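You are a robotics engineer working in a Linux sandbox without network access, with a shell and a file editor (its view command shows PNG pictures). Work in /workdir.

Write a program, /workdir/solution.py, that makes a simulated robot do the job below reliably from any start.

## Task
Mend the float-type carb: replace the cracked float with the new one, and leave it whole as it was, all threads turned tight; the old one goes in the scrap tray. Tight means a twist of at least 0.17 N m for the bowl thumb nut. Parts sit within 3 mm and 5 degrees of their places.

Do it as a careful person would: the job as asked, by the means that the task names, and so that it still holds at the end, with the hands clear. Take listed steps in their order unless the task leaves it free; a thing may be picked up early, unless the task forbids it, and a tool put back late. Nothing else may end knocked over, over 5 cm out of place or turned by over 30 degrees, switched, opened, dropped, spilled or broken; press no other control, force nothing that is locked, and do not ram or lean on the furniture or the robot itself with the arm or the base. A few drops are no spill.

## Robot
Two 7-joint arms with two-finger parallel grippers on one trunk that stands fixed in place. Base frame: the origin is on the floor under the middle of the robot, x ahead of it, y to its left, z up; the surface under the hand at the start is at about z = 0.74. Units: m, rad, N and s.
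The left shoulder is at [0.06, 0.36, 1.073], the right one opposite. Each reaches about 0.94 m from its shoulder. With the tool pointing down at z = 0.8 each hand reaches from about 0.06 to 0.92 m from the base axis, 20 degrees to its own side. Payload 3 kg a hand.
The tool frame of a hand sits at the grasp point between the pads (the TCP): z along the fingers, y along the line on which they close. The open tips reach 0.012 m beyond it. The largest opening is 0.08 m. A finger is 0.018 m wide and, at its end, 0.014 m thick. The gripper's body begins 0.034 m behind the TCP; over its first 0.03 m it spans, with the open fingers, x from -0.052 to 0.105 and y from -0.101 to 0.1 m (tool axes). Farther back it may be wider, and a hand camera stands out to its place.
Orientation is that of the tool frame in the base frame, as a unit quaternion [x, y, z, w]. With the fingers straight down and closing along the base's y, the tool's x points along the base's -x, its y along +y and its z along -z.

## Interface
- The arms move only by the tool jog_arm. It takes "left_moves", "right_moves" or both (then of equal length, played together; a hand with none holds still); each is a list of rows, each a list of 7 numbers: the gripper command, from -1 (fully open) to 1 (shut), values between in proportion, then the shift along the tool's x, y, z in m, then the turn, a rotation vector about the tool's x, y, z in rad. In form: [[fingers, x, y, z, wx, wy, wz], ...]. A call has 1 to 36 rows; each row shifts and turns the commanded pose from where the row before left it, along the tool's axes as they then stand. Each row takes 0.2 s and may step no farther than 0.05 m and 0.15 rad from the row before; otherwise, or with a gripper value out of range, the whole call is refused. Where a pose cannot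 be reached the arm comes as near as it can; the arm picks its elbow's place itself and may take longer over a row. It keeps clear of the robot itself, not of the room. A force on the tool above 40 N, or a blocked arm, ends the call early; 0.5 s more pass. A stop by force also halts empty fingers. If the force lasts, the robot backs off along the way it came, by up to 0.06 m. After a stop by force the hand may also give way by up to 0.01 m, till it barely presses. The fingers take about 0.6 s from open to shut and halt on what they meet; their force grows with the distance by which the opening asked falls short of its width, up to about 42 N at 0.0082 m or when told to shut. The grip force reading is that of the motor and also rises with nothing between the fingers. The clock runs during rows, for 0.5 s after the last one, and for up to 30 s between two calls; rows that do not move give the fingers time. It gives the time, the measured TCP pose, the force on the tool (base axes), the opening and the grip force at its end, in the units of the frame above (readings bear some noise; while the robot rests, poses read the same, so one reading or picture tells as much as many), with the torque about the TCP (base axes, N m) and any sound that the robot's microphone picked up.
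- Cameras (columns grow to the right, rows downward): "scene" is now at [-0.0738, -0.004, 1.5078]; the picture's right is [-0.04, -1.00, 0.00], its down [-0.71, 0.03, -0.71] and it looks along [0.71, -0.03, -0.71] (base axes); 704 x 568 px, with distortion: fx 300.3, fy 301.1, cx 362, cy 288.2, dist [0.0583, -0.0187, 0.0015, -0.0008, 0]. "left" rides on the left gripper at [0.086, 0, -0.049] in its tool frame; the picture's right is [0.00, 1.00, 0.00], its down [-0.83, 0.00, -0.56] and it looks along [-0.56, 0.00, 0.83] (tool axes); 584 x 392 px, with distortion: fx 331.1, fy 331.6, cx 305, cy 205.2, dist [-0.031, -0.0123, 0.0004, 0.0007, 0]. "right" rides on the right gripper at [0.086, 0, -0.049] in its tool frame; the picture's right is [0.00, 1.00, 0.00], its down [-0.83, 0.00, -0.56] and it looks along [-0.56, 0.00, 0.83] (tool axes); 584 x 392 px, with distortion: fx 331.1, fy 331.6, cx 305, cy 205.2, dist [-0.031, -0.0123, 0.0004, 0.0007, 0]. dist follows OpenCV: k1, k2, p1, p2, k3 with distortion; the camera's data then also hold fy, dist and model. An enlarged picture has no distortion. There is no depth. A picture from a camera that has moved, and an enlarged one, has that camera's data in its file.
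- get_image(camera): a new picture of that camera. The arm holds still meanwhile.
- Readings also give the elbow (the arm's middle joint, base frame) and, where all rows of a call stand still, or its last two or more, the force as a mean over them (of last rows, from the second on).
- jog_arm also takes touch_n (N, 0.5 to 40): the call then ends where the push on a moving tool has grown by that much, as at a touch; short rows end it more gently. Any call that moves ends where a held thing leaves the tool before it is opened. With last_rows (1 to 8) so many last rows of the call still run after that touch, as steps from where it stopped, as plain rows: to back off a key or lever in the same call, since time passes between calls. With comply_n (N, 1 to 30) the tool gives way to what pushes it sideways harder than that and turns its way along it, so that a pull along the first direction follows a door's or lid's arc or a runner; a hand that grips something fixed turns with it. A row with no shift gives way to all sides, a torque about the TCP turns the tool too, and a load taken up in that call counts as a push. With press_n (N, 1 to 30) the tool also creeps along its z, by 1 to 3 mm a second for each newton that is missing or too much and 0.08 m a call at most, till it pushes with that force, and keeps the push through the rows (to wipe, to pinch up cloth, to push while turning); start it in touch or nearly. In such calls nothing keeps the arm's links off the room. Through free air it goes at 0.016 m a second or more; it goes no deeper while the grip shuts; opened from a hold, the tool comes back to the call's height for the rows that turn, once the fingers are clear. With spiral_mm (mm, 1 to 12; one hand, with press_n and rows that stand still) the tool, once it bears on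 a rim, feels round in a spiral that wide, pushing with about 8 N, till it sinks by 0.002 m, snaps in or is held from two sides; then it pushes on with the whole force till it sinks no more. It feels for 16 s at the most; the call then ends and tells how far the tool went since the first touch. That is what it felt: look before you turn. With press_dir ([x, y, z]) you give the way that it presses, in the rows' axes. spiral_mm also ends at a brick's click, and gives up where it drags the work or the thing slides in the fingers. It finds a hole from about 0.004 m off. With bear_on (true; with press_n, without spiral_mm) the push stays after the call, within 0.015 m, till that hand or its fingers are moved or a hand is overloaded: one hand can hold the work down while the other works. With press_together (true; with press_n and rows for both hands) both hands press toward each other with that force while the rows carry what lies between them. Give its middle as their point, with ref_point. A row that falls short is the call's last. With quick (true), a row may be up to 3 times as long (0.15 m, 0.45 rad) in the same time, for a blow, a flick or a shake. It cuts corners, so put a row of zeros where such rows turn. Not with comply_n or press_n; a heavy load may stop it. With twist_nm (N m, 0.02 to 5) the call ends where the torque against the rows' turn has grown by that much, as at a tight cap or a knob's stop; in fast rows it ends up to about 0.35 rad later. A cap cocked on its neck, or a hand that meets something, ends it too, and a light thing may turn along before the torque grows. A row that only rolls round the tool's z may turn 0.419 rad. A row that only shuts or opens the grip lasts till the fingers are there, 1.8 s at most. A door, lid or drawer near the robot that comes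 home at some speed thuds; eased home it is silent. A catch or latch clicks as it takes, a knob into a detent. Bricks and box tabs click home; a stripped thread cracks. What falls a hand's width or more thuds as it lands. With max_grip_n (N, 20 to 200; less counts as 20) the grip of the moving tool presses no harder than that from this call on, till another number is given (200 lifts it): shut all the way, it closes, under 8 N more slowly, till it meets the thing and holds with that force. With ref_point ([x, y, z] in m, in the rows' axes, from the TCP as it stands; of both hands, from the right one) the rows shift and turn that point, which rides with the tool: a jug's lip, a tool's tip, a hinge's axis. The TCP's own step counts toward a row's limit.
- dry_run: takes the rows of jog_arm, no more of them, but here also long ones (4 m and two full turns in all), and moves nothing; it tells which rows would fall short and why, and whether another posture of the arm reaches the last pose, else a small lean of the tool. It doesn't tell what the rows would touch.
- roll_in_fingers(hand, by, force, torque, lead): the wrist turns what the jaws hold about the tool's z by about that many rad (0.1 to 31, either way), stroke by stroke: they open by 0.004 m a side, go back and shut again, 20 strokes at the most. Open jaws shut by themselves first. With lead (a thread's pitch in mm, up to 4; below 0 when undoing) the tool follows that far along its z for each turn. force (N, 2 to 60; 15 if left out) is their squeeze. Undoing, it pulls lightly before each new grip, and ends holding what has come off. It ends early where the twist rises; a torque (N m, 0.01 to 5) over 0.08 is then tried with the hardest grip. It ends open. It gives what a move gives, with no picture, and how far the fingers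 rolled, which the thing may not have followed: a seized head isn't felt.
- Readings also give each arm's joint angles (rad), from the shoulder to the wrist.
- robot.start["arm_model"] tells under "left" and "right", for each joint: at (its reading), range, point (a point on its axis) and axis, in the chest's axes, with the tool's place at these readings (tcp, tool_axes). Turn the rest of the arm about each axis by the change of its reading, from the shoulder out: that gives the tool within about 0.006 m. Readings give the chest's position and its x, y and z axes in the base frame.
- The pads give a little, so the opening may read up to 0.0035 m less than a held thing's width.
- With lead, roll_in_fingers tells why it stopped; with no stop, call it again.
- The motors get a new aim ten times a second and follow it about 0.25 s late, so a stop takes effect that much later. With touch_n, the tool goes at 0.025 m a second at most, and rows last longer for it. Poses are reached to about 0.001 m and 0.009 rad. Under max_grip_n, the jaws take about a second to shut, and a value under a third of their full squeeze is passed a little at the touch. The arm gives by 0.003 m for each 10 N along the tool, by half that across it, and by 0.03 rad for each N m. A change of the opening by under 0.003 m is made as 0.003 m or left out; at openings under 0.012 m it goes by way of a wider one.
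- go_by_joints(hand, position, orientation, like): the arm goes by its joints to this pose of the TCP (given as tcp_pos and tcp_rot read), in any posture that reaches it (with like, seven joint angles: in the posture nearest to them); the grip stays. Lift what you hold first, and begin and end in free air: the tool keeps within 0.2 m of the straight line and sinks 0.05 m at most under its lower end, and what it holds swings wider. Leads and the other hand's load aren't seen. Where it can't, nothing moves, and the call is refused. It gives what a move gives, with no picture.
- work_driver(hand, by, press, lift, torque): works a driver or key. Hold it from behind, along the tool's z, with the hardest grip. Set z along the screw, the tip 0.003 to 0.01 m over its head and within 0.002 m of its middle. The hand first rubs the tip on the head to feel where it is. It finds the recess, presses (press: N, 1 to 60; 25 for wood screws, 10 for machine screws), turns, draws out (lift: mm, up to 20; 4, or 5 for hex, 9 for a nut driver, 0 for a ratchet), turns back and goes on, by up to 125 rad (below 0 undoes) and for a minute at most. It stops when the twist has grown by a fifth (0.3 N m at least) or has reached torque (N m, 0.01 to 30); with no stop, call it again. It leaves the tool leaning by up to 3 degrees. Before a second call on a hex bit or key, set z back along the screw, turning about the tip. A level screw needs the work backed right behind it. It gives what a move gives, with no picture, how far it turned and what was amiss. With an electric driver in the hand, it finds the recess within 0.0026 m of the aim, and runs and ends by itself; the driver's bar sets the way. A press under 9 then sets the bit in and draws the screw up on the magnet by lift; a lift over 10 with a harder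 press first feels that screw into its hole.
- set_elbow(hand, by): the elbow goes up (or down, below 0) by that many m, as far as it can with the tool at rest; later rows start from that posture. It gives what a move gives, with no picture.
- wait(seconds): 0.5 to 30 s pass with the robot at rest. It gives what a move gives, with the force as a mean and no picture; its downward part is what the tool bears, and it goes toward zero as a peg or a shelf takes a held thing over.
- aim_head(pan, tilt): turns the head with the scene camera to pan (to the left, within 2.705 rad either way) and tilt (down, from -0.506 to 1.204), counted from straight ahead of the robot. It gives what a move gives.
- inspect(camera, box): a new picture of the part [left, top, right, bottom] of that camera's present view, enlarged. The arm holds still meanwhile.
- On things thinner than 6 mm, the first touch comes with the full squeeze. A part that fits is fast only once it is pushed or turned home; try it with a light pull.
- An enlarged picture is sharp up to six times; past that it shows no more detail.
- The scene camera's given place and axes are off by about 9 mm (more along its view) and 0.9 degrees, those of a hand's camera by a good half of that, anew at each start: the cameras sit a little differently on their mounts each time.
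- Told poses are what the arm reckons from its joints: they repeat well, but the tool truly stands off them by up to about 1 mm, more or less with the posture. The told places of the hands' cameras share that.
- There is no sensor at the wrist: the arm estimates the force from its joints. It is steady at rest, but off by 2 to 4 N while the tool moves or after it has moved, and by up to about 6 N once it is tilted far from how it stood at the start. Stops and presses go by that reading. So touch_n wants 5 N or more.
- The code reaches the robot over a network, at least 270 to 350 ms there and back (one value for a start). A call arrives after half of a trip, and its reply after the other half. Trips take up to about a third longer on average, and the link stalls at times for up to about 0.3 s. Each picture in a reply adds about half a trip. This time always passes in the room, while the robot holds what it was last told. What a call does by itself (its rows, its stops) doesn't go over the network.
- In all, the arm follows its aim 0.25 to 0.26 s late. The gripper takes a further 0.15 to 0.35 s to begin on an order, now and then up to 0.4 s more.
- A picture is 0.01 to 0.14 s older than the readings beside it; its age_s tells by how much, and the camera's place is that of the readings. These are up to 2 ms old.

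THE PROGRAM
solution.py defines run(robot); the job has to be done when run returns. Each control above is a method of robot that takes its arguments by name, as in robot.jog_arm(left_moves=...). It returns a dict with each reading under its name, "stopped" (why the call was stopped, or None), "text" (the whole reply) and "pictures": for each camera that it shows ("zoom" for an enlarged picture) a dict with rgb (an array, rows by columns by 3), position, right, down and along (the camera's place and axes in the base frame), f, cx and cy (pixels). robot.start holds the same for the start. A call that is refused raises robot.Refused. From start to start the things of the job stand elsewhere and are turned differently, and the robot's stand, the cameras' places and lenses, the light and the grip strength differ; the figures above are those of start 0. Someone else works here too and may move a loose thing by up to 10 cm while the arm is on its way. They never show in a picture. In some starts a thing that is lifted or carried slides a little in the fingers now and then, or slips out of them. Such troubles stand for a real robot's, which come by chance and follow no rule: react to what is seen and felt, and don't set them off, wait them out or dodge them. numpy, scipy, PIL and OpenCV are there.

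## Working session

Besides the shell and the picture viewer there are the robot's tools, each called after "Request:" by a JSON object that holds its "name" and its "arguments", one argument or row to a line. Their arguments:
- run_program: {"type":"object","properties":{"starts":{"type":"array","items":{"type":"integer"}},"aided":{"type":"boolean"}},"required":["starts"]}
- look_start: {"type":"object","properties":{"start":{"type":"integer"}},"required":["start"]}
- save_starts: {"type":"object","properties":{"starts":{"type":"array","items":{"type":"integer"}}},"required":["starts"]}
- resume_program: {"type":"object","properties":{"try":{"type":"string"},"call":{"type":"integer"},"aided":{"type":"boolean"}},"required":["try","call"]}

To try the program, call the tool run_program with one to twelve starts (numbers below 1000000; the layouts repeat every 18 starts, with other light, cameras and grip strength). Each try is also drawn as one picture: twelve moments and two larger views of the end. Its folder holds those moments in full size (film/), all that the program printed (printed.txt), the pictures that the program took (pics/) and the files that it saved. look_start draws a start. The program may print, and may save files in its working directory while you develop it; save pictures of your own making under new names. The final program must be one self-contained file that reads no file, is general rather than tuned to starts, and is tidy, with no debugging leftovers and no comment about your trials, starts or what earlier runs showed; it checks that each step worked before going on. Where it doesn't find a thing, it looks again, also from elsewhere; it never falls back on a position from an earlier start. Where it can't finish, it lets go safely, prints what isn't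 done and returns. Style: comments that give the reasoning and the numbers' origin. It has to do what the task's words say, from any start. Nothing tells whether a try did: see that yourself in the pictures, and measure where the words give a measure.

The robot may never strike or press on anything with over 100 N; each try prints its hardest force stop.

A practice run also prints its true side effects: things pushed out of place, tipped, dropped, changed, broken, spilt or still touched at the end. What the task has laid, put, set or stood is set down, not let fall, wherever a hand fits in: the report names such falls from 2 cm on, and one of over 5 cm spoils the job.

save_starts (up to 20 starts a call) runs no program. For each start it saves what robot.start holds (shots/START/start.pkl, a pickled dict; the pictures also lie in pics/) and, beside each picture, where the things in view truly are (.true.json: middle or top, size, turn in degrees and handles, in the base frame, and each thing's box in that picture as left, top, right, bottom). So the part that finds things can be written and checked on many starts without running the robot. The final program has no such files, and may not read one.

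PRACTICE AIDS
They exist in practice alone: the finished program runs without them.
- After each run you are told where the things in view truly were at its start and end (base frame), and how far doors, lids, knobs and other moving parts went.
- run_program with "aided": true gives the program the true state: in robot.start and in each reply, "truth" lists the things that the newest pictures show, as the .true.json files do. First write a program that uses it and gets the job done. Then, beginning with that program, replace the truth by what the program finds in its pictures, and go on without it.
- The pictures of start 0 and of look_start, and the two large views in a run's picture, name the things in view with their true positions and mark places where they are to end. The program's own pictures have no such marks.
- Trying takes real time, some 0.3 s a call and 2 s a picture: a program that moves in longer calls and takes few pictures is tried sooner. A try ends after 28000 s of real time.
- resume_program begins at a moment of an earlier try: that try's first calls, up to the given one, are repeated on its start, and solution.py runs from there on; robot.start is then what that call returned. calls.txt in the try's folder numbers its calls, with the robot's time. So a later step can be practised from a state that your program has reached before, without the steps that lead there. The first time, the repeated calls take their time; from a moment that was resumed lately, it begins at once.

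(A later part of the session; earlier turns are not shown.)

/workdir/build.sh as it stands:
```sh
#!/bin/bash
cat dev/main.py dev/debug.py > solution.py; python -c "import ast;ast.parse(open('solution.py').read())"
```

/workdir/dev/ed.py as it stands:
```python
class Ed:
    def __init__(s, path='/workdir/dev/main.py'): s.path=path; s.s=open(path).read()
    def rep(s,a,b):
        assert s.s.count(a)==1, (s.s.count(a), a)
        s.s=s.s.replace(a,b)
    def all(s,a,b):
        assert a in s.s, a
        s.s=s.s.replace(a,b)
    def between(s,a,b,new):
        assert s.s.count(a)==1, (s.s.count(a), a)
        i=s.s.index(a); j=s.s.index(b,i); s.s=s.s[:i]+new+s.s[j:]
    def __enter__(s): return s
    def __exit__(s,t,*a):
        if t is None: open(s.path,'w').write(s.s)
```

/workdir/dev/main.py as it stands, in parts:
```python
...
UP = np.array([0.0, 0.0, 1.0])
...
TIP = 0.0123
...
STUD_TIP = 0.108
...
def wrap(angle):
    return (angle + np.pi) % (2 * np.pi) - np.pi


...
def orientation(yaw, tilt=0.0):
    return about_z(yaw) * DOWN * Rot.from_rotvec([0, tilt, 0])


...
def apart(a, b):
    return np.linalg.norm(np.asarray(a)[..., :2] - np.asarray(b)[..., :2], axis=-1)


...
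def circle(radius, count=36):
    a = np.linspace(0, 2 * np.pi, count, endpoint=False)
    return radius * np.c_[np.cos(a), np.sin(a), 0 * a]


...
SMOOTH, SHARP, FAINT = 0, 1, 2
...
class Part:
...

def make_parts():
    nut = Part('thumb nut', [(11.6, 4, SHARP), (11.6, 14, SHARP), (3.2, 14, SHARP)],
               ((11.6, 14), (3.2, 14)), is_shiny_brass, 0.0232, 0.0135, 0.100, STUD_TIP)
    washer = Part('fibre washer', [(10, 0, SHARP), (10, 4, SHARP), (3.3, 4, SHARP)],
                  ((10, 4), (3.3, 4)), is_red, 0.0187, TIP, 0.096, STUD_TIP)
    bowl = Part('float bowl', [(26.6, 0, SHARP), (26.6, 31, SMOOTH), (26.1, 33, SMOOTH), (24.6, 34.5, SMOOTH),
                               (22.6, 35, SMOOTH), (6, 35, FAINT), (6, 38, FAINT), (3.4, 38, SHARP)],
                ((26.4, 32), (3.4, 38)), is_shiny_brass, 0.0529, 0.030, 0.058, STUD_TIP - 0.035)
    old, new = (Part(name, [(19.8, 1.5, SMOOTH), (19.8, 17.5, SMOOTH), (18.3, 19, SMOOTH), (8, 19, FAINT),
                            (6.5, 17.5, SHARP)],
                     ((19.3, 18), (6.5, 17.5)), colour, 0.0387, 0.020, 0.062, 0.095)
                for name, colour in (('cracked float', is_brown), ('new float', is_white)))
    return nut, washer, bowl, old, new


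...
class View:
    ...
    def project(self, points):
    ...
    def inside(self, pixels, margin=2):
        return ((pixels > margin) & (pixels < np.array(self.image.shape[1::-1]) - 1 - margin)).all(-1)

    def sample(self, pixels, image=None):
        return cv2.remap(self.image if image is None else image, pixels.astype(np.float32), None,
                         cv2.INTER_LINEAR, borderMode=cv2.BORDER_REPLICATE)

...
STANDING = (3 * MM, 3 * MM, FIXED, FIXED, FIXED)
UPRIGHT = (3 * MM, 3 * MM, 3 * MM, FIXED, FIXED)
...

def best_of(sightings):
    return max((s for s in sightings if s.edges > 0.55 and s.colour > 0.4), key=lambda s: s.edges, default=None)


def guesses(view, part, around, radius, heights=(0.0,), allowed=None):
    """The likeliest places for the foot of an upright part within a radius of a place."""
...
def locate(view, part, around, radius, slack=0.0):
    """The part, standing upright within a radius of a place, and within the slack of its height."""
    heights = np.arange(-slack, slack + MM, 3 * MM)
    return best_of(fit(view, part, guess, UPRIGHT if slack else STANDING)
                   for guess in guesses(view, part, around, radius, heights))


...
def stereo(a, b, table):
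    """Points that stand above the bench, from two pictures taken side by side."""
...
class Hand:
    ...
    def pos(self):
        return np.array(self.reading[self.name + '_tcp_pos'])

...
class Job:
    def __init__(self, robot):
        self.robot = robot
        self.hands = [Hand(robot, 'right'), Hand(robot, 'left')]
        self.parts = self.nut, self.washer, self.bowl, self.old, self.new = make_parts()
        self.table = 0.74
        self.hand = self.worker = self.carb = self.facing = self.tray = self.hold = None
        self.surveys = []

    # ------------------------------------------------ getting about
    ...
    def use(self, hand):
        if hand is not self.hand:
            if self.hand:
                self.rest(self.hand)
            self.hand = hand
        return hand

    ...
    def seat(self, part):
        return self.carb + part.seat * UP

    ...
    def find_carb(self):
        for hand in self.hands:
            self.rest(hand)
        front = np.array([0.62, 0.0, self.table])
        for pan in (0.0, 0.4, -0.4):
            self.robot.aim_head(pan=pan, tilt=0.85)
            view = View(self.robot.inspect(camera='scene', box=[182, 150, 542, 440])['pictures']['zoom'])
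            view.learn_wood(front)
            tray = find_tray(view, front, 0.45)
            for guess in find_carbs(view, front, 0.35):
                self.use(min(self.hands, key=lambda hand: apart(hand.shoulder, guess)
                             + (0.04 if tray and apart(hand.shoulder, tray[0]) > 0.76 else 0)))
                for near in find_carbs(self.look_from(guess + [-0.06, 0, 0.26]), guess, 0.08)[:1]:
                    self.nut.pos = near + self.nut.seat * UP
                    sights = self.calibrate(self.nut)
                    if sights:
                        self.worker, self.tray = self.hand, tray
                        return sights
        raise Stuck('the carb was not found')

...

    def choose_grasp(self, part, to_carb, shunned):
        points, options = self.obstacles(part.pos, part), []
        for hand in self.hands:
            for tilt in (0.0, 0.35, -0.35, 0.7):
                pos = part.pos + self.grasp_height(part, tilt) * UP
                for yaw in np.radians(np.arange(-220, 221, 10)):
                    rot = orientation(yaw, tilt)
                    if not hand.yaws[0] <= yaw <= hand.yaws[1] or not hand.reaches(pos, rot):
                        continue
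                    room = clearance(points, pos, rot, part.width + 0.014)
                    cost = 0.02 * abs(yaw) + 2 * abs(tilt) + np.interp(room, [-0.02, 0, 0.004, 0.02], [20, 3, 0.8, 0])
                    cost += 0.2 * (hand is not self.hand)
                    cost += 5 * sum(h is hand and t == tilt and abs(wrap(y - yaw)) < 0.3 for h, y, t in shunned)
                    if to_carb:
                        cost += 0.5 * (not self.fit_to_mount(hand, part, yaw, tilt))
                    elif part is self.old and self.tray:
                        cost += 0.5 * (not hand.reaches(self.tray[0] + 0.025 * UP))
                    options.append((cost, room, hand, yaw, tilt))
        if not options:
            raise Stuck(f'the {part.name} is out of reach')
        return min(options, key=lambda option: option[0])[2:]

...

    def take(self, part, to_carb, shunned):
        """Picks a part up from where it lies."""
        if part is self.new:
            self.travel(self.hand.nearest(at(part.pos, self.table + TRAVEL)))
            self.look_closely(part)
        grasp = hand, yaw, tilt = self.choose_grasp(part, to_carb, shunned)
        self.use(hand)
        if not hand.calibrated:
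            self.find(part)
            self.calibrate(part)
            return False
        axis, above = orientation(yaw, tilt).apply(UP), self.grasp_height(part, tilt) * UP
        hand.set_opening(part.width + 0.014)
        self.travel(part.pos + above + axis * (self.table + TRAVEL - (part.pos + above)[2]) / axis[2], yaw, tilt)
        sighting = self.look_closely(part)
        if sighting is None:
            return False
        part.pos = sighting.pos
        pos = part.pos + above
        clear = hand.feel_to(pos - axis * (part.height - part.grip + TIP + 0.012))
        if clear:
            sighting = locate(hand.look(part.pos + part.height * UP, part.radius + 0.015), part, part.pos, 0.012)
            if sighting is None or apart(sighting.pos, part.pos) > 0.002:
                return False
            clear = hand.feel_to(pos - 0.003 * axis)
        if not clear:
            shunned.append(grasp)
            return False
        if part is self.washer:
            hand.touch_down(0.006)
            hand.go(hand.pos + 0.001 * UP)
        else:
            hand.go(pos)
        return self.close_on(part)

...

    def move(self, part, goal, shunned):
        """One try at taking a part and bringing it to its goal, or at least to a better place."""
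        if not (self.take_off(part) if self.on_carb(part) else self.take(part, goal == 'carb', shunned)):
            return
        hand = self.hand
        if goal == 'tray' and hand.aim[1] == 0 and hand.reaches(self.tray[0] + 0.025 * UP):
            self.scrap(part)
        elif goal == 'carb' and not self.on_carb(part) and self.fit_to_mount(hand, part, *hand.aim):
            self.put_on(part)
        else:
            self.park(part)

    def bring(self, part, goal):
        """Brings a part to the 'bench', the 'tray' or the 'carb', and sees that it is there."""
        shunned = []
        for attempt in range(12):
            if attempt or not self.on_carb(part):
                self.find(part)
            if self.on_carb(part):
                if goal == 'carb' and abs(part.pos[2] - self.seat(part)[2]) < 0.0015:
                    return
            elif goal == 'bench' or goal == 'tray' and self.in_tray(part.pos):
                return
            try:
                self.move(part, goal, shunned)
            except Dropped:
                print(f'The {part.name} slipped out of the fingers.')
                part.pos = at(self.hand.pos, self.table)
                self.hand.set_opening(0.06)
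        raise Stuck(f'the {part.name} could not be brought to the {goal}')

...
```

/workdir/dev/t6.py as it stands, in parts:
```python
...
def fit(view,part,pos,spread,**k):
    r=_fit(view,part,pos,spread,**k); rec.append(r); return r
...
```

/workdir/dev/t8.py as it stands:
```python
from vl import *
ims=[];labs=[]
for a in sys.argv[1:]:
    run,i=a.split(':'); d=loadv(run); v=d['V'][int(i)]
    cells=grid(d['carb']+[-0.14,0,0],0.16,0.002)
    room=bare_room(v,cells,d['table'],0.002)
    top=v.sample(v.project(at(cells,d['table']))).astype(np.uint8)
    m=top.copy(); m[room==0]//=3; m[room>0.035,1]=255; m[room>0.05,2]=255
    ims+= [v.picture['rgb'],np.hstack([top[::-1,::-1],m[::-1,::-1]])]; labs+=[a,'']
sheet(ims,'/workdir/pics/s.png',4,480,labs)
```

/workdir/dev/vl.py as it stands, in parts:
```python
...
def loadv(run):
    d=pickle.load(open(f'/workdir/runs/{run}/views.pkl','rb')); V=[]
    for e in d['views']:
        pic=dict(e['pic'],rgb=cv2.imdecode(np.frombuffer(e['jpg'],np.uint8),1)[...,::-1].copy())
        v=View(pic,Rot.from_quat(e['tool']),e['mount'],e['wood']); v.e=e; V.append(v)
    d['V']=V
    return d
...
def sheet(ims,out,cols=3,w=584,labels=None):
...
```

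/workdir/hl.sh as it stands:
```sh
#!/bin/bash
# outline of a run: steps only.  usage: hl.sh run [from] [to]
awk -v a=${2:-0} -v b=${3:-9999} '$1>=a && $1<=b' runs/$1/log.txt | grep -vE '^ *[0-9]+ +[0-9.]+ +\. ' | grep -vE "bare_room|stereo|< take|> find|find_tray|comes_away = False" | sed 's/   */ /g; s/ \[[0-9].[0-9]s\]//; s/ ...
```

```bash
cd /workdir/dev && python - <<'EOF'
from ed import Ed
with Ed() as e:
    e.between('def make_parts():','    return nut, washer','''def make_parts():
    nut = Part('thumb nut', [(12.1, 5, SHARP), (12.1, 14, SHARP), (3.3, 14, SHARP)],
               ((12.1, 14), (3.3, 14)), is_shiny_brass, 0.0232, 0.0135, 0.100, STUD_TIP)
    washer = Part('fibre washer', [(9.8, 0, SHARP), (9.8, 4, SHARP), (3.3, 4, SHARP)],
                  ((9.8, 4), (3.3, 4)), is_red, 0.0187, TIP, 0.096, STUD_TIP)
    bowl = Part('float bowl', [(26.7, 0, SHARP), (26.7, 32.1, SMOOTH), (26.2, 33.8, SMOOTH), (25, 35, SMOOTH),
                               (23.3, 35.5, SMOOTH), (6, 35.5, FAINT), (6, 38, FAINT), (3.7, 38, SHARP)],
                ((26.4, 33), (3.7, 38)), is_shiny_brass, 0.0529, 0.030, 0.058, STUD_TIP - 0.035)
    old, new = (Part(name, [(20, 1.7, SMOOTH), (20, 17.3, SMOOTH), (18.3, 19, SMOOTH), (8.7, 19, FAINT),
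                            (7, 17.3, SHARP)],
                     ((19.5, 18), (7, 17.3)), colour, 0.0387, 0.020, 0.062, 0.095)
                for name, colour in (('cracked float', is_brown), ('new float', is_white)))
''')
    e.rep('''def best_of(sightings):
    return max((s for s in sightings if s.edges > 0.55 and''','''def best_of(sightings, least=0.55):
    return max((s for s in sightings if s.edges > least and''')
    e.rep('''    return best_of(fit(view, part, guess, UPRIGHT if slack else STANDING)
                   for guess in guesses(view, part, around, radius, heights))''','''    return best_of((fit(view, part, guess, UPRIGHT if slack else STANDING)
                    for guess in guesses(view, part, around, radius, heights)), 0.45)''')
    e.rep('''                self.use(min(self.hands, key=lambda hand: apart(hand.shoulder, guess)
                             + (0.04 if tray and apart(hand.shoulder, tray[0]) > 0.76 else 0)))''','''                self.use(min(self.hands, key=lambda hand: max(apart(hand.shoulder, guess), 0.785)
                             + 0.001 * apart(hand.shoulder, tray[0] if tray else guess)))''')
    e.rep("def choose_grasp(self, part, to_carb, shunned):","def choose_grasp(self, part, to_carb):")
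    e.rep("cost += 5 * sum(h is hand and t == tilt and abs(wrap(y - yaw)) < 0.3 for h, y, t in shunned)","cost += 2 * sum(apart(p, pos) < 0.005 and h is hand and t == tilt and abs(wrap(y - yaw)) < 0.3\n                                    for p, h, y, t in self.tried)")
    e.rep("def take(self, part, to_carb, shunned):","def take(self, part, to_carb):")
    e.rep("        grasp = hand, yaw, tilt = self.choose_grasp(part, to_carb, shunned)\n","        hand, yaw, tilt = self.choose_grasp(part, to_carb)\n")
    e.rep("        axis, above = orientation(yaw, tilt).apply(UP), self.grasp","        self.tried.append((part.pos, hand, yaw, tilt))\n        axis, above = orientation(yaw, tilt).apply(UP), self.grasp")
    e.rep("            shunned.append(grasp)\n","")
    e.rep("def move(self, part, goal, shunned):","def move(self, part, goal):")
    e.rep("self.take(part, goal == 'carb', shunned)","self.take(part, goal == 'carb')")
    e.rep("        shunned = []\n","        self.tried = []\n")
    e.rep("self.move(part, goal, shunned)","self.move(part, goal)")
    e.rep("        self.surveys = []\n","        self.surveys, self.tried = [], []\n")
EOF
python t6.py 012_start15 012_start7 016_start1| cut -c1-200; cd ..; ./build.sh;  ./hl.sh 016_start1 100 300 120 | grep -vE "notch|choose" | head -90
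```

```text
thumb nut
  true [(0.61, 1.0, 't1', 46), (0.64, 1.0, 't1', 26), (0.66, 1.0, 't1', 47), (0.66, 1.0, 't1', 68), (0.66, 1.0, 't1', 76), (0.67, 1.0, '15', 60)] 45 0.75
  false [(0.56, 1.0, 't7', 37), (0.55, 1.0, 't7', 32), (0.46, 1.0, '15', 19), (0.46, 1.0, '15', 16), (0.46, 0.8, 't7', 1), (0.46, 0.7, 't7', 32)]
float bowl
  true [(0.65, 1.0, '15', 41), (0.66, 0.6, 't1', 38), (0.66, 0.7, 't7', 27), (0.68, 0.6, 't7', 25), (0.69, 0.5, 't7', 28), (0.7, 0.9, 't1', 53)] 18 0.715
  false [(0.58, 0.4, '15', 53), (0.55, 0.6, '15', 47), (0.51, 0.6, '15', 14), (0.41, 0.4, '15', 1), (0.36, 0.4, 't7', 32), (0.34, 1.0, 't7', 22)]
new float
  true [(0.27, 1.0, 't7', 19), (0.3, 1.0, 't7', 17), (0.31, 1.0, '15', 20), (0.31, 1.0, 't7', 16), (0.31, 1.0, 't7', 22), (0.36, 1.0, 't1', 46)] 59 0.8
  false [(0.8, 1.0, 't1', 1), (0.5, 0.6, 't1', 12), (0.49, 0.6, 't1', 13), (0.45, 0.8, 't1', 19), (0.45, 0.6, '15', 59), (0.44, 0.7, '15', 61)]
cracked float
  true [(0.66, 1.0, 't1', 34), (0.7, 1.0, '15', 32), (0.72, 0.9, 't7', 28), (0.74, 1.0, '15', 61), (0.74, 1.0, '15', 62), (0.82, 0.9, 't1', 38)] 7 0.74
  false [(0.78, 1.0, '15', 59), (0.65, 1.0, '15', 39), (0.64, 1.0, '15', 66), (0.64, 1.0, '15', 13), (0.63, 0.9, 't1', 66), (0.63, 0.9, '15', 14)]
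fibre washer
  true [(0.81, 1.0, 't1', 47), (0.84, 1.0, 't1', 44), (0.84, 1.0, 't1', 46), (0.84, 1.0, 't1', 59), (0.87, 1.0, '15', 41), (0.87, 1.0, '15', 62)] 20 0.88
  false [(0.33, 0.5, '15', 25), (0.31, 0.7, 't1', 43), (0.29, 0.5, '15', 39), (0.29, 0.4, 't1', 73), (0.26, 1.0, 't7', 25), (0.26, 0.5, 't1', 32)]
102 188.4 < spot v22 thumb nut = [0.4288 0.18 0.7401] TRUE [0.429, 0.18] z[0.74, 0.754] yaw-102.0
102 188.4 > bring fibre washer bench
102 188.4 > take_off fibre washer
107 197.2 < look_in_hand fibre washer [ 0.0001 -0. 0.0128] = ([-0.0017 0.0006 0.0128],0.5611) TRUE [0.67, 0.001] z[0.837
108 199.3 > park fibre washer
113 204.3 > set_down fibre washer [0.4669 0.229 0.7401] 0
117 217.5 < set_down = True 
120 220.2 < spot v26 fibre washer = [0.4669 0.2277 0.7401] TRUE [0.466, 0.227] z[0.74, 0.744] yaw-90.0
120 220.2 > bring float bowl bench
120 220.2 > take_off float bowl
125 230.6 < look_in_hand float bowl [-0.0006 -0. 0.0305] = ([-0.0009 0.0002 0.0305],0.8453) TRUE [0.67, 0.001] z[0.798, 
126 234.2 > park float bowl
129 237.2 > set_down float bowl [0.5489 0.081 0.7401] 0
133 249.3 < set_down = True 
136 252.1 < spot v29 float bowl = [0.5503 0.0813 0.7401] TRUE [0.549, 0.081] z[0.74, 0.778] yaw-90.0
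136 252.1 > bring cracked float tray
136 252.1 > take_off cracked float
141 261.2 < look_in_hand cracked float [ 0.0003 -0. 0.0202] = ([-0.0005 0.0002 0.0202],0.5817) TRUE [0.67, 0.001] z[0.80
142 264.7 > scrap cracked float
149 271.1 > set_down cracked float [ 0.5638 -0.1062 0.7441] -0.6
153 284.2 < set_down = True 
156 287.8 < spot v34 cracked float = [ 0.5649 -0.1062 0.7441] TRUE [0.564, -0.107] z[0.744, 0.763] yaw-125.0
156 287.8 > bring new float carb
158 290.2 < spot v35 new float = [ 0.6729 -0.0953 0.7401] TRUE [0.672, -0.096] z[0.74, 0.759] yaw111.0
158 290.2 > take new float True ()
160 292.2 < locate v36 new float [ 0.6729 -0.0953 0.7401] 0.012 = S([ 0.673 -0.0952 0.7401]  e=0.59 c=1.00) TRUE [0.672,
166 299.5 < locate v39 new float [ 0.6729 -0.0953 0.7401] 0.012 = S([ 0.6729 -0.0947 0.7401]  e=0.66 c=0.93) TRUE [0.672
168 305.6 < locate v40 new float [ 0.6729 -0.0947 0.7401] 0.012 = S([ 0.673 -0.0948 0.7401]  e=0.75 c=1.00) TRUE [0.672,
172 311.2 < look_in_hand new float [ 0.0006 -0. 0.0195] = ([0.0005 0.001 0.0195],0.7071) TRUE [0.673, -0.095] z[0.74, 0.
172 311.2 > park new float
177 318.1 > set_down new float [0.5309 0.237 0.7401] 0
181 330.9 < set_down = True 
184 333.8 < spot v44 new float = [0.5308 0.2375 0.7401] TRUE [0.531, 0.237] z[0.74, 0.759] yaw172.0
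184 333.8 > take new float True ()
186 335.7 < locate v45 new float [0.5308 0.2375 0.7401] 0.012 = S([0.5311 0.2376 0.7401]  e=0.70 c=1.00) TRUE [0.531, 0.
192 343.7 < locate v48 new float [0.5308 0.2375 0.7401] 0.012 = S([0.531 0.2377 0.7401]  e=0.73 c=0.89) TRUE [0.531, 0.2
194 349.8 < locate v49 new float [0.531 0.2377 0.7401] 0.012 = S([0.5312 0.2376 0.7401]  e=0.76 c=0.89) TRUE [0.531, 0.2
198 355.4 < look_in_hand new float [-0.0001 0. 0.0197] = ([-0.0004 0.0014 0.0197],0.7216) TRUE [0.531, 0.237] z[0.74, 0.
198 355.4 > put_on new float
202 362.3 < look_in_hand new float [-0.0001 0. 0.0197] = ([-0.0016 0.0011 0.0197],0.6452) TRUE [0.671, 0.0] z[0.863, 0.8
214 389.7 < spot v52 new float = [0.6707 0. 0.8035] TRUE [0.67, -0.001] z[0.802, 0.821] yaw-90.0
214 389.7 > bring float bowl carb
216 392.8 < spot v53 float bowl = [0.5503 0.0815 0.7401] TRUE [0.549, 0.081] z[0.74, 0.778] yaw-90.0
216 392.8 > take float bowl True ()
218 395.8 < locate v54 float bowl [0.5503 0.0815 0.7401] 0.012 = S([0.5509 0.0815 0.7401]  e=0.57 c=0.91) TRUE [0.549, 0
220 401.1 < locate v55 float bowl [0.5509 0.0815 0.7401] 0.012 = S([0.5504 0.0813 0.7401]  e=0.55 c=0.77) TRUE [0.549, 0
224 407.0 < look_in_hand float bowl [-0.0002 0. 0.0296] = ([0.0003 0.0003 0.0296],0.7465) TRUE [0.549, 0.081] z[0.74, 0.
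224 407.0 > put_on float bowl
228 412.1 < look_in_hand float bowl [-0.0002 0. 0.0296] = ([0.0004 0.0005 0.0296],0.7864) TRUE [0.669, 0.0] z[0.863, 0.9
235 430.1 < spot v58 float bowl = [ 0.6695 -0. 0.7995] TRUE [0.669, 0.0] z[0.798, 0.837] yaw-90.0
235 430.1 > bring fibre washer carb
237 433.4 < spot v59 fibre washer = [0.4669 0.2274 0.7401] TRUE [0.466, 0.227] z[0.74, 0.744] yaw-90.0
237 433.4 > take fibre washer True ()
239 435.5 < locate v60 fibre washer [0.4669 0.2274 0.7401] 0.012 = S([0.4669 0.2278 0.7401]  e=0.82 c=1.00) TRUE [0.466,
241 442.2 < locate v61 fibre washer [0.4669 0.2278 0.7401] 0.012 = S([0.4671 0.2278 0.7401]  e=0.78 c=1.00) TRUE [0.466,
246 448.9 < look_in_hand fibre washer [0. 0. 0.0131] = ([-0.0012 0.0004 0.0131],0.4137) TRUE [0.466, 0.227] z[0.74, 0.74
246 448.9 > put_on fibre washer
250 454.8 < look_in_hand fibre washer [0. 0. 0.0131] = ([-0.0005 0.0002 0.0131],0.4118) TRUE [0.67, 0.001] z[0.864, 0.86
257 466.6 < spot v64 fibre washer = [0.6708 0.0008 0.8377] TRUE [0.671, 0.0] z[0.837, 0.841] yaw-101.0
257 466.6 > take_off fibre washer
262 474.2 < look_in_hand fibre washer [-0.0003 -0. 0.0128] = ([-0.0001 0.0004 0.0128],0.4305) TRUE [0.67, 0.001] z[0.837
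263 476.4 > park fibre washer
268 481.8 > set_down fibre washer [0.4669 0.229 0.7401] 0
272 494.6 < set_down = True 
275 497.4 < spot v68 fibre washer = [0.467 0.2289 0.7401] TRUE [0.467, 0.228] z[0.74, 0.744] yaw-100.0
275 497.4 > take fibre washer True ()
277 499.4 < locate v69 fibre washer [0.467 0.2289 0.7401] 0.012 = S([0.4671 0.2291 0.7401]  e=0.81 c=1.00) TRUE [0.467, 
279 506.2 < locate v70 fibre washer [0.4671 0.2291 0.7401] 0.012 = S([0.4674 0.2294 0.7401]  e=0.76 c=1.00) TRUE [0.467,
284 513.1 < look_in_hand fibre washer [-0.0003 0. 0.0132] = ([-0.0018 0. 0.0132],0.5165) TRUE [0.467, 0.228] z[0.74, 0.7
284 513.1 > put_on fibre washer
288 520.5 < look_in_hand fibre washer [-0.0003 0. 0.0132] = ([-0.002 0.0001 0.0132],0.5561) TRUE [0.67, 0.001] z[0.863, 
295 532.4 < spot v73 fibre washer = [0.671 0.0009 0.8366] TRUE [0.67, 0.0] z[0.837, 0.841] yaw-111.0
295 532.4 > bring thumb nut carb
297 536.2 < spot v74 thumb nut = [0.4289 0.1804 0.7401] TRUE [0.429, 0.18] z[0.74, 0.754] yaw-102.0
297 536.2 > take thumb nut True ()
299 540.8 < locate v75 thumb nut [0.4289 0.1804 0.7401] 0.012 = None TRUE [0.429, 0.18] z[0.74, 0.754] yaw-102.0
```

```bash
cd /workdir && grep -E "bare_room|stereo|> park|> set_down" runs/016_start1/log.txt | head -20 | sed 's/  */ /g' | cut -c1-100; cd dev; python t8.py 016_start1:17 016_start1:24 016_start1:28 016_start1:42
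```

```text
 39 56.8 < stereo v15 v16 0.7401 = <(1267, 3)> [0.2s]
 86 163.5 > park thumb nut
 89 166.9 < bare_room v18 <(201, 201, 2)> 0.7401 0.002 = <(201, 201)> [0.0s]
 91 169.2 < bare_room v19 <(201, 201, 2)> 0.7401 0.002 = <(201, 201)> [0.0s]
 95 172.8 < stereo v20 v21 0.7401 = <(547, 3)> [0.2s]
 95 172.8 > set_down thumb nut [0.4269 0.181 0.7401] 0
108 199.3 > park fibre washer
111 202.1 < bare_room v24 <(201, 201, 2)> 0.7401 0.002 = <(201, 201)> [0.0s]
113 204.3 < bare_room v25 <(201, 201, 2)> 0.7401 0.002 = <(201, 201)> [0.0s]
113 204.3 > set_down fibre washer [0.4669 0.229 0.7401] 0
126 234.2 > park float bowl
129 237.2 < bare_room v28 <(201, 201, 2)> 0.7401 0.002 = <(201, 201)> [0.0s]
129 237.2 > set_down float bowl [0.5489 0.081 0.7401] 0
149 271.1 < stereo v32 v33 0.7401 = <(1115, 3)> [0.2s]
149 271.1 > set_down cracked float [ 0.5638 -0.1062 0.7441] -0.6
164 296.1 < stereo v37 v38 0.7401 = <(2071, 3)> [0.2s]
172 311.2 > park new float
175 315.9 < bare_room v42 <(201, 201, 2)> 0.7401 0.002 = <(201, 201)> [0.0s]
177 318.1 < bare_room v43 <(201, 201, 2)> 0.7401 0.002 = <(201, 201)> [0.0s]
177 318.1 > set_down new float [0.5309 0.237 0.7401] 0
```

View /workdir/pics/s.png

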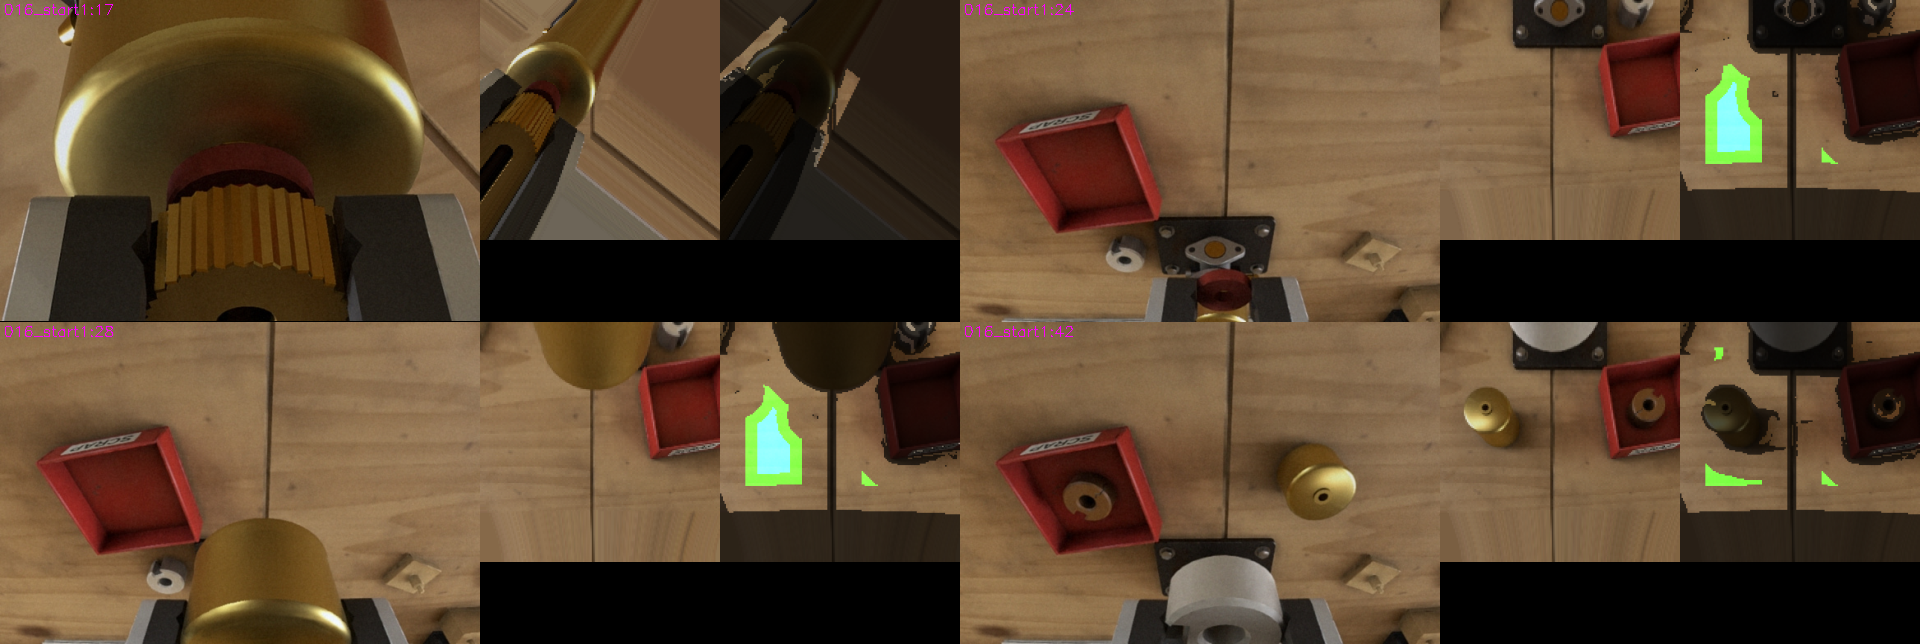

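```bash
cd /workdir/dev && cat > t14.py <<'EOF'
from vl import *
ims=[];labs=[]
for run in sys.argv[1:]:
    d=loadv(run); V=d['V']
    for i,v in enumerate(V):
        if any(u[0]=='stereo' for u in v.e['uses']):
            a=v; b=V[i-1] if np.linalg.norm(V[i-1].eye-v.eye)<0.05 and abs(V[i-1].eye[2]-v.eye[2])<0.004 else V[i+1]
            c=stereo(a,b,d['table']); im=a.picture['rgb'].copy()
            for p in c:
                u=a.project(p); h=np.clip((p[2]-d['table'])/0.1,0,1)
                cv2.circle(im,(int(u[0]),int(u[1])),2,(int(255*h),int(255*(1-h)),255),-1)
            ims.append(im); labs.append(f'{run} {i} {len(c)}')
sheet(ims[:9],'/workdir/pics/s.png',3,584,labs)
EOF
python t14.py 016_start1 016_start2 016_start6
```

```text
(no output)
```

View /workdir/pics/s.png

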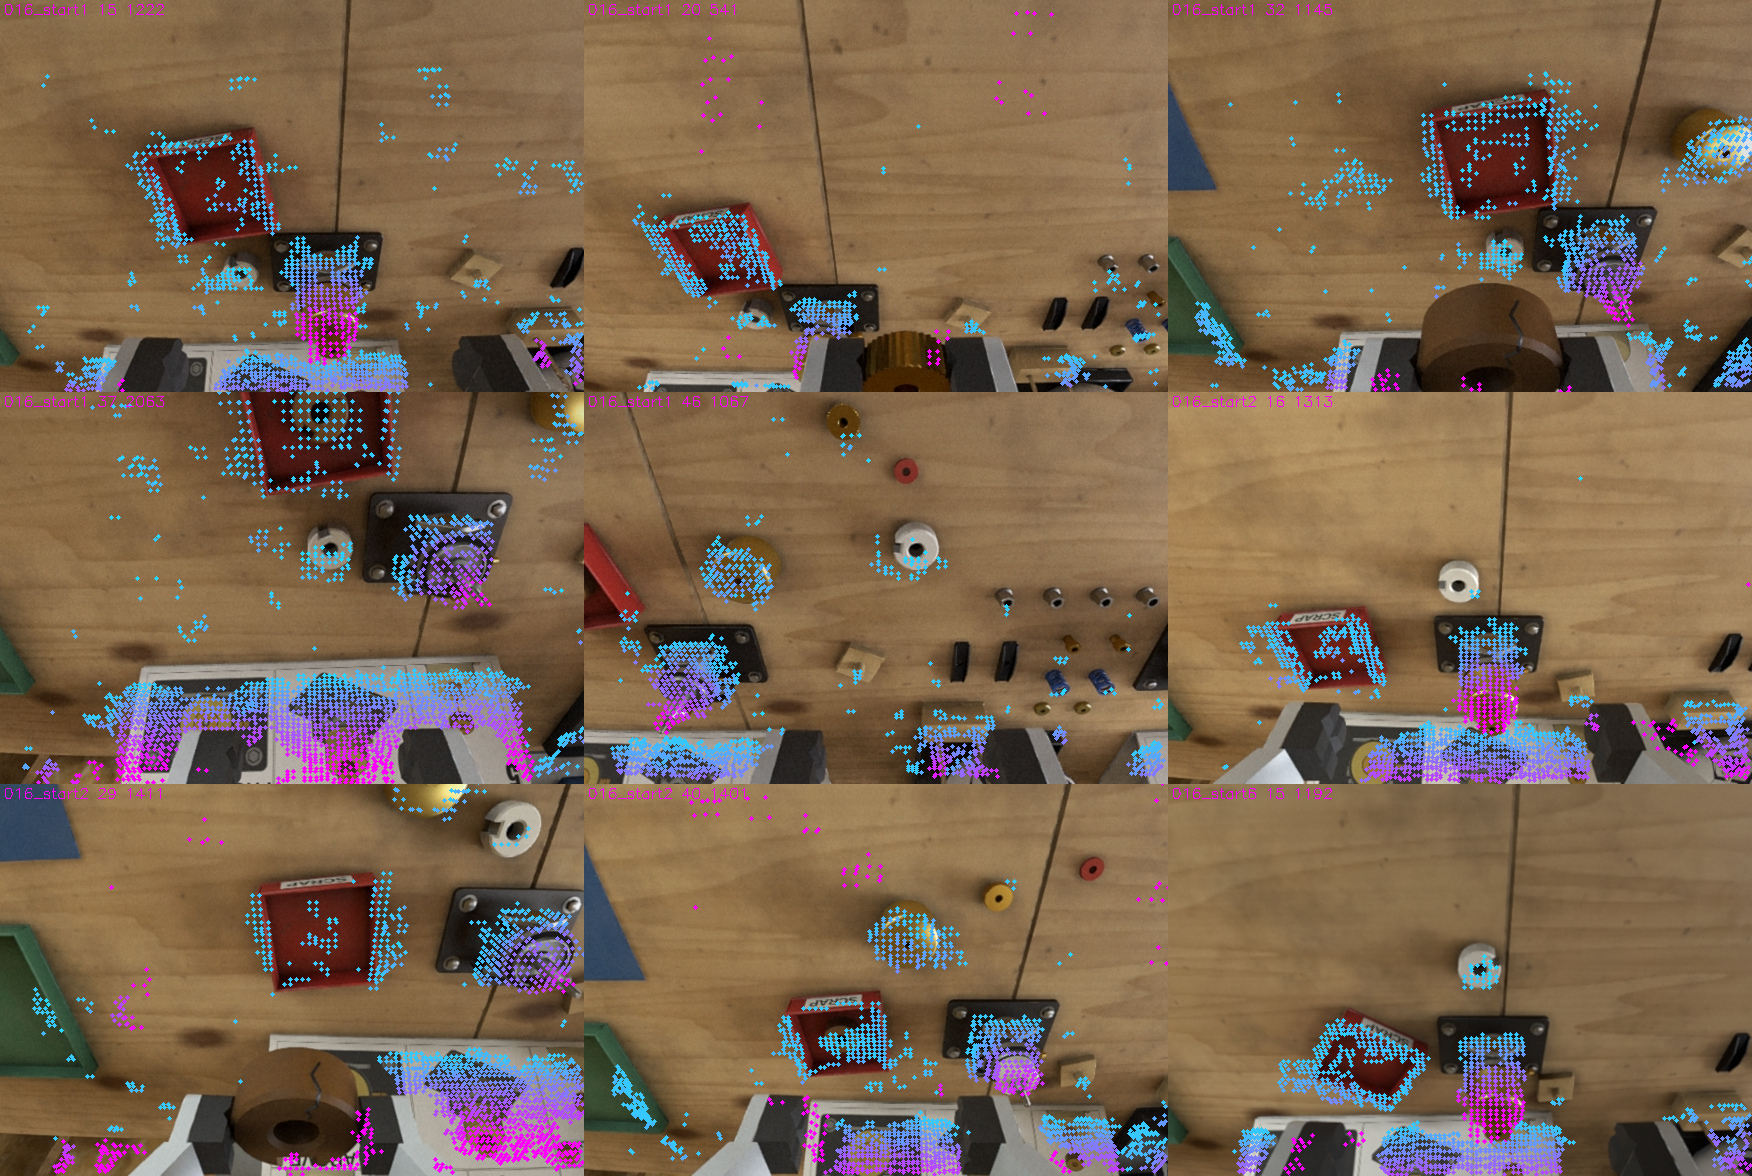

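```bash
cd /workdir/dev && python - <<'EOF'
from ed import Ed
with Ed() as e:
    e.between("    grey = cv2.GaussianBlur(pair[0]","    points = points[good]",'''
    def mismatch(places):
        difference = a.sample(pixels) - b.sample(b.project(places))
        detail = cv2.GaussianBlur(difference, (0, 0), 1.2) - cv2.GaussianBlur(difference, (0, 0), 5)
        return cv2.blur(abs(detail).mean(2), (7, 7))

    on_bench = a.eye + rays * ((table - a.eye[2]) / rays[..., 2:])
    good = ((shift > 16) & a.inside(pixels) & b.inside(b.project(points))
            & (mismatch(on_bench) > 1.5 * mismatch(points) + 0.8))
''')
EOF
python t14.py 016_start1 016_start2 016_start6
```

```text
(no output)
```

View /workdir/pics/s.png

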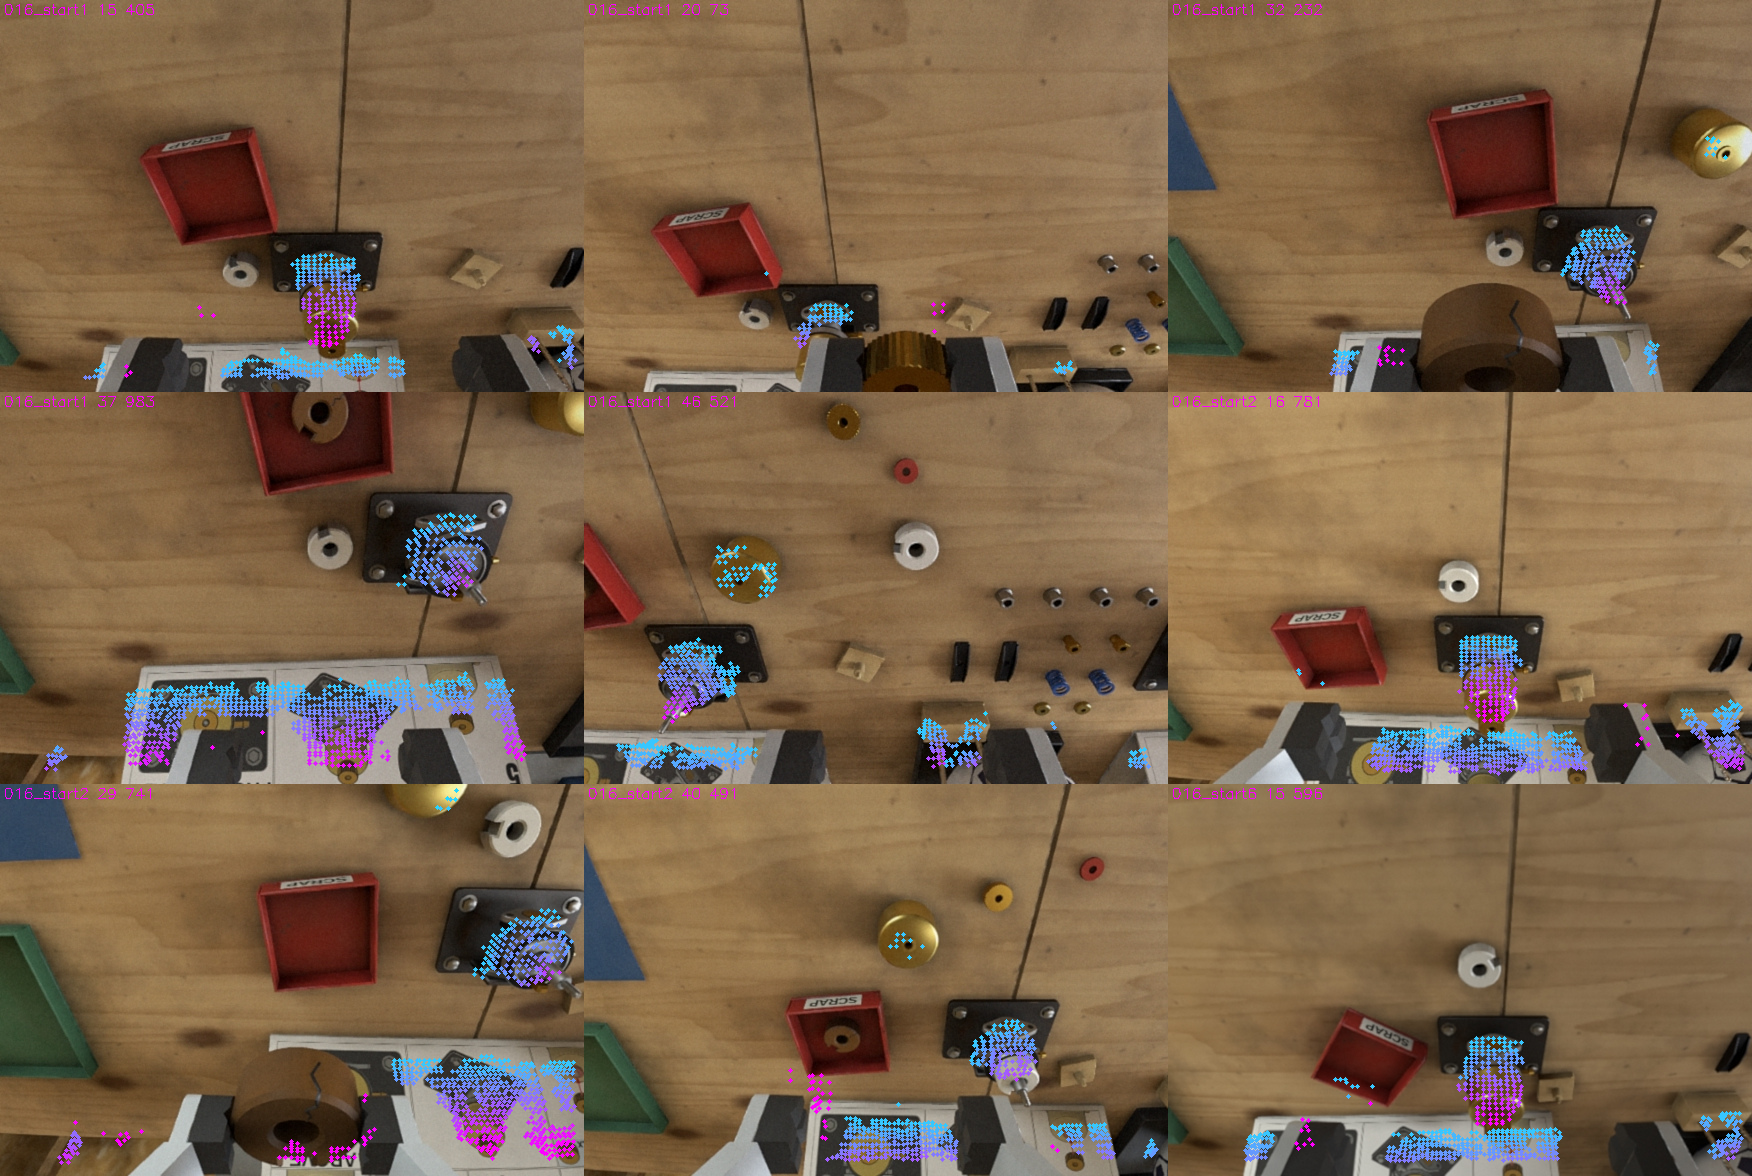

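```bash
cd /workdir/dev && python - <<'EOF'
from ed import Ed
with Ed() as e:
    e.between("    def mismatch(places):","    boxes, counts = np.unique",'''    def detail(image):
        return cv2.blur(abs(cv2.GaussianBlur(image, (0, 0), 1.2) - cv2.GaussianBlur(image, (0, 0), 5)).mean(2), (7, 7))

    own = a.sample(pixels)
    on_bench = a.eye + rays * ((table - a.eye[2]) / rays[..., 2:])
    matched, as_bench = (detail(own - b.sample(b.project(places))) for places in (points, on_bench))
    valid = (shift > 16) & a.inside(pixels) & b.inside(b.project(points))
    counts, levels = np.histogram(points[valid, 2] - table, np.arange(-0.02, 0.021, 0.002))
    points = points[valid & (matched < 0.6 * detail(own)) & (as_bench > 1.5 * matched + 0.8)]
    points[:, 2] -= levels[counts.argmax()] + 0.001
    points = points[(points[:, 2] > table + 0.012) & (points[:, 2] < table + 0.2)]
''')
    e.rep("    return boxes[counts >= 8] * 0.006","    return boxes[counts >= 6] * 0.006")
EOF
python t14.py 016_start1 016_start2 016_start6
```

```text
(no output)
```

View /workdir/pics/s.png

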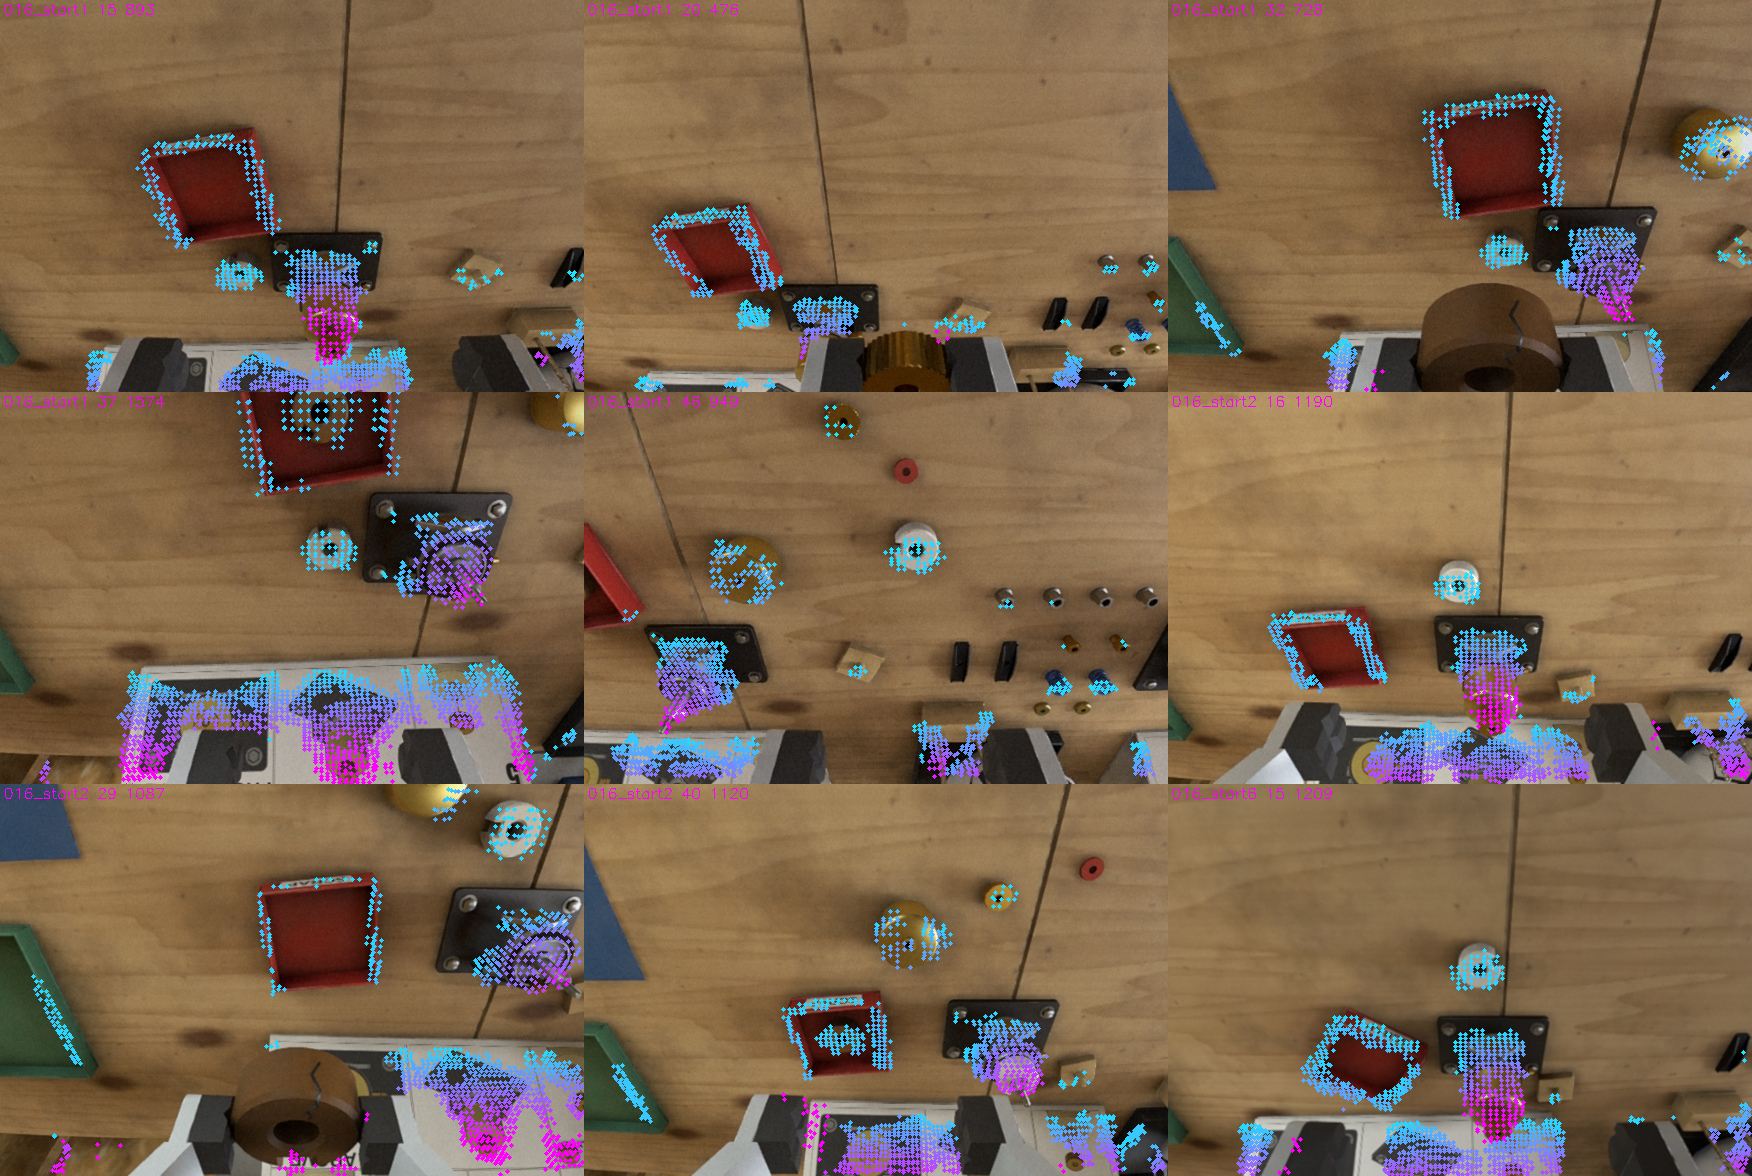

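```bash
cd /workdir/dev && python - <<'EOF'
from ed import Ed
with Ed() as e:
    e.rep("    valid = (shift > 16)","    as_finger = detail(own - b.sample(pixels))\n    valid = (shift > 16)")
    e.rep("& (as_bench > 1.5 * matched + 0.8)]","& (np.minimum(as_bench, as_finger) > 1.5 * matched + 0.8)]")
    e.rep("abs(part.pos[2] - self.seat(part)[2]) < 0.0015:","abs(part.pos[2] - self.seat(part)[2]) < 0.003:")
    e.rep("is_red, 0.0187, TIP, 0.096,","is_red, 0.0187, TIP, 0.0965,")
EOF
cd ..; ./build.sh
```

```text
(no output)
```

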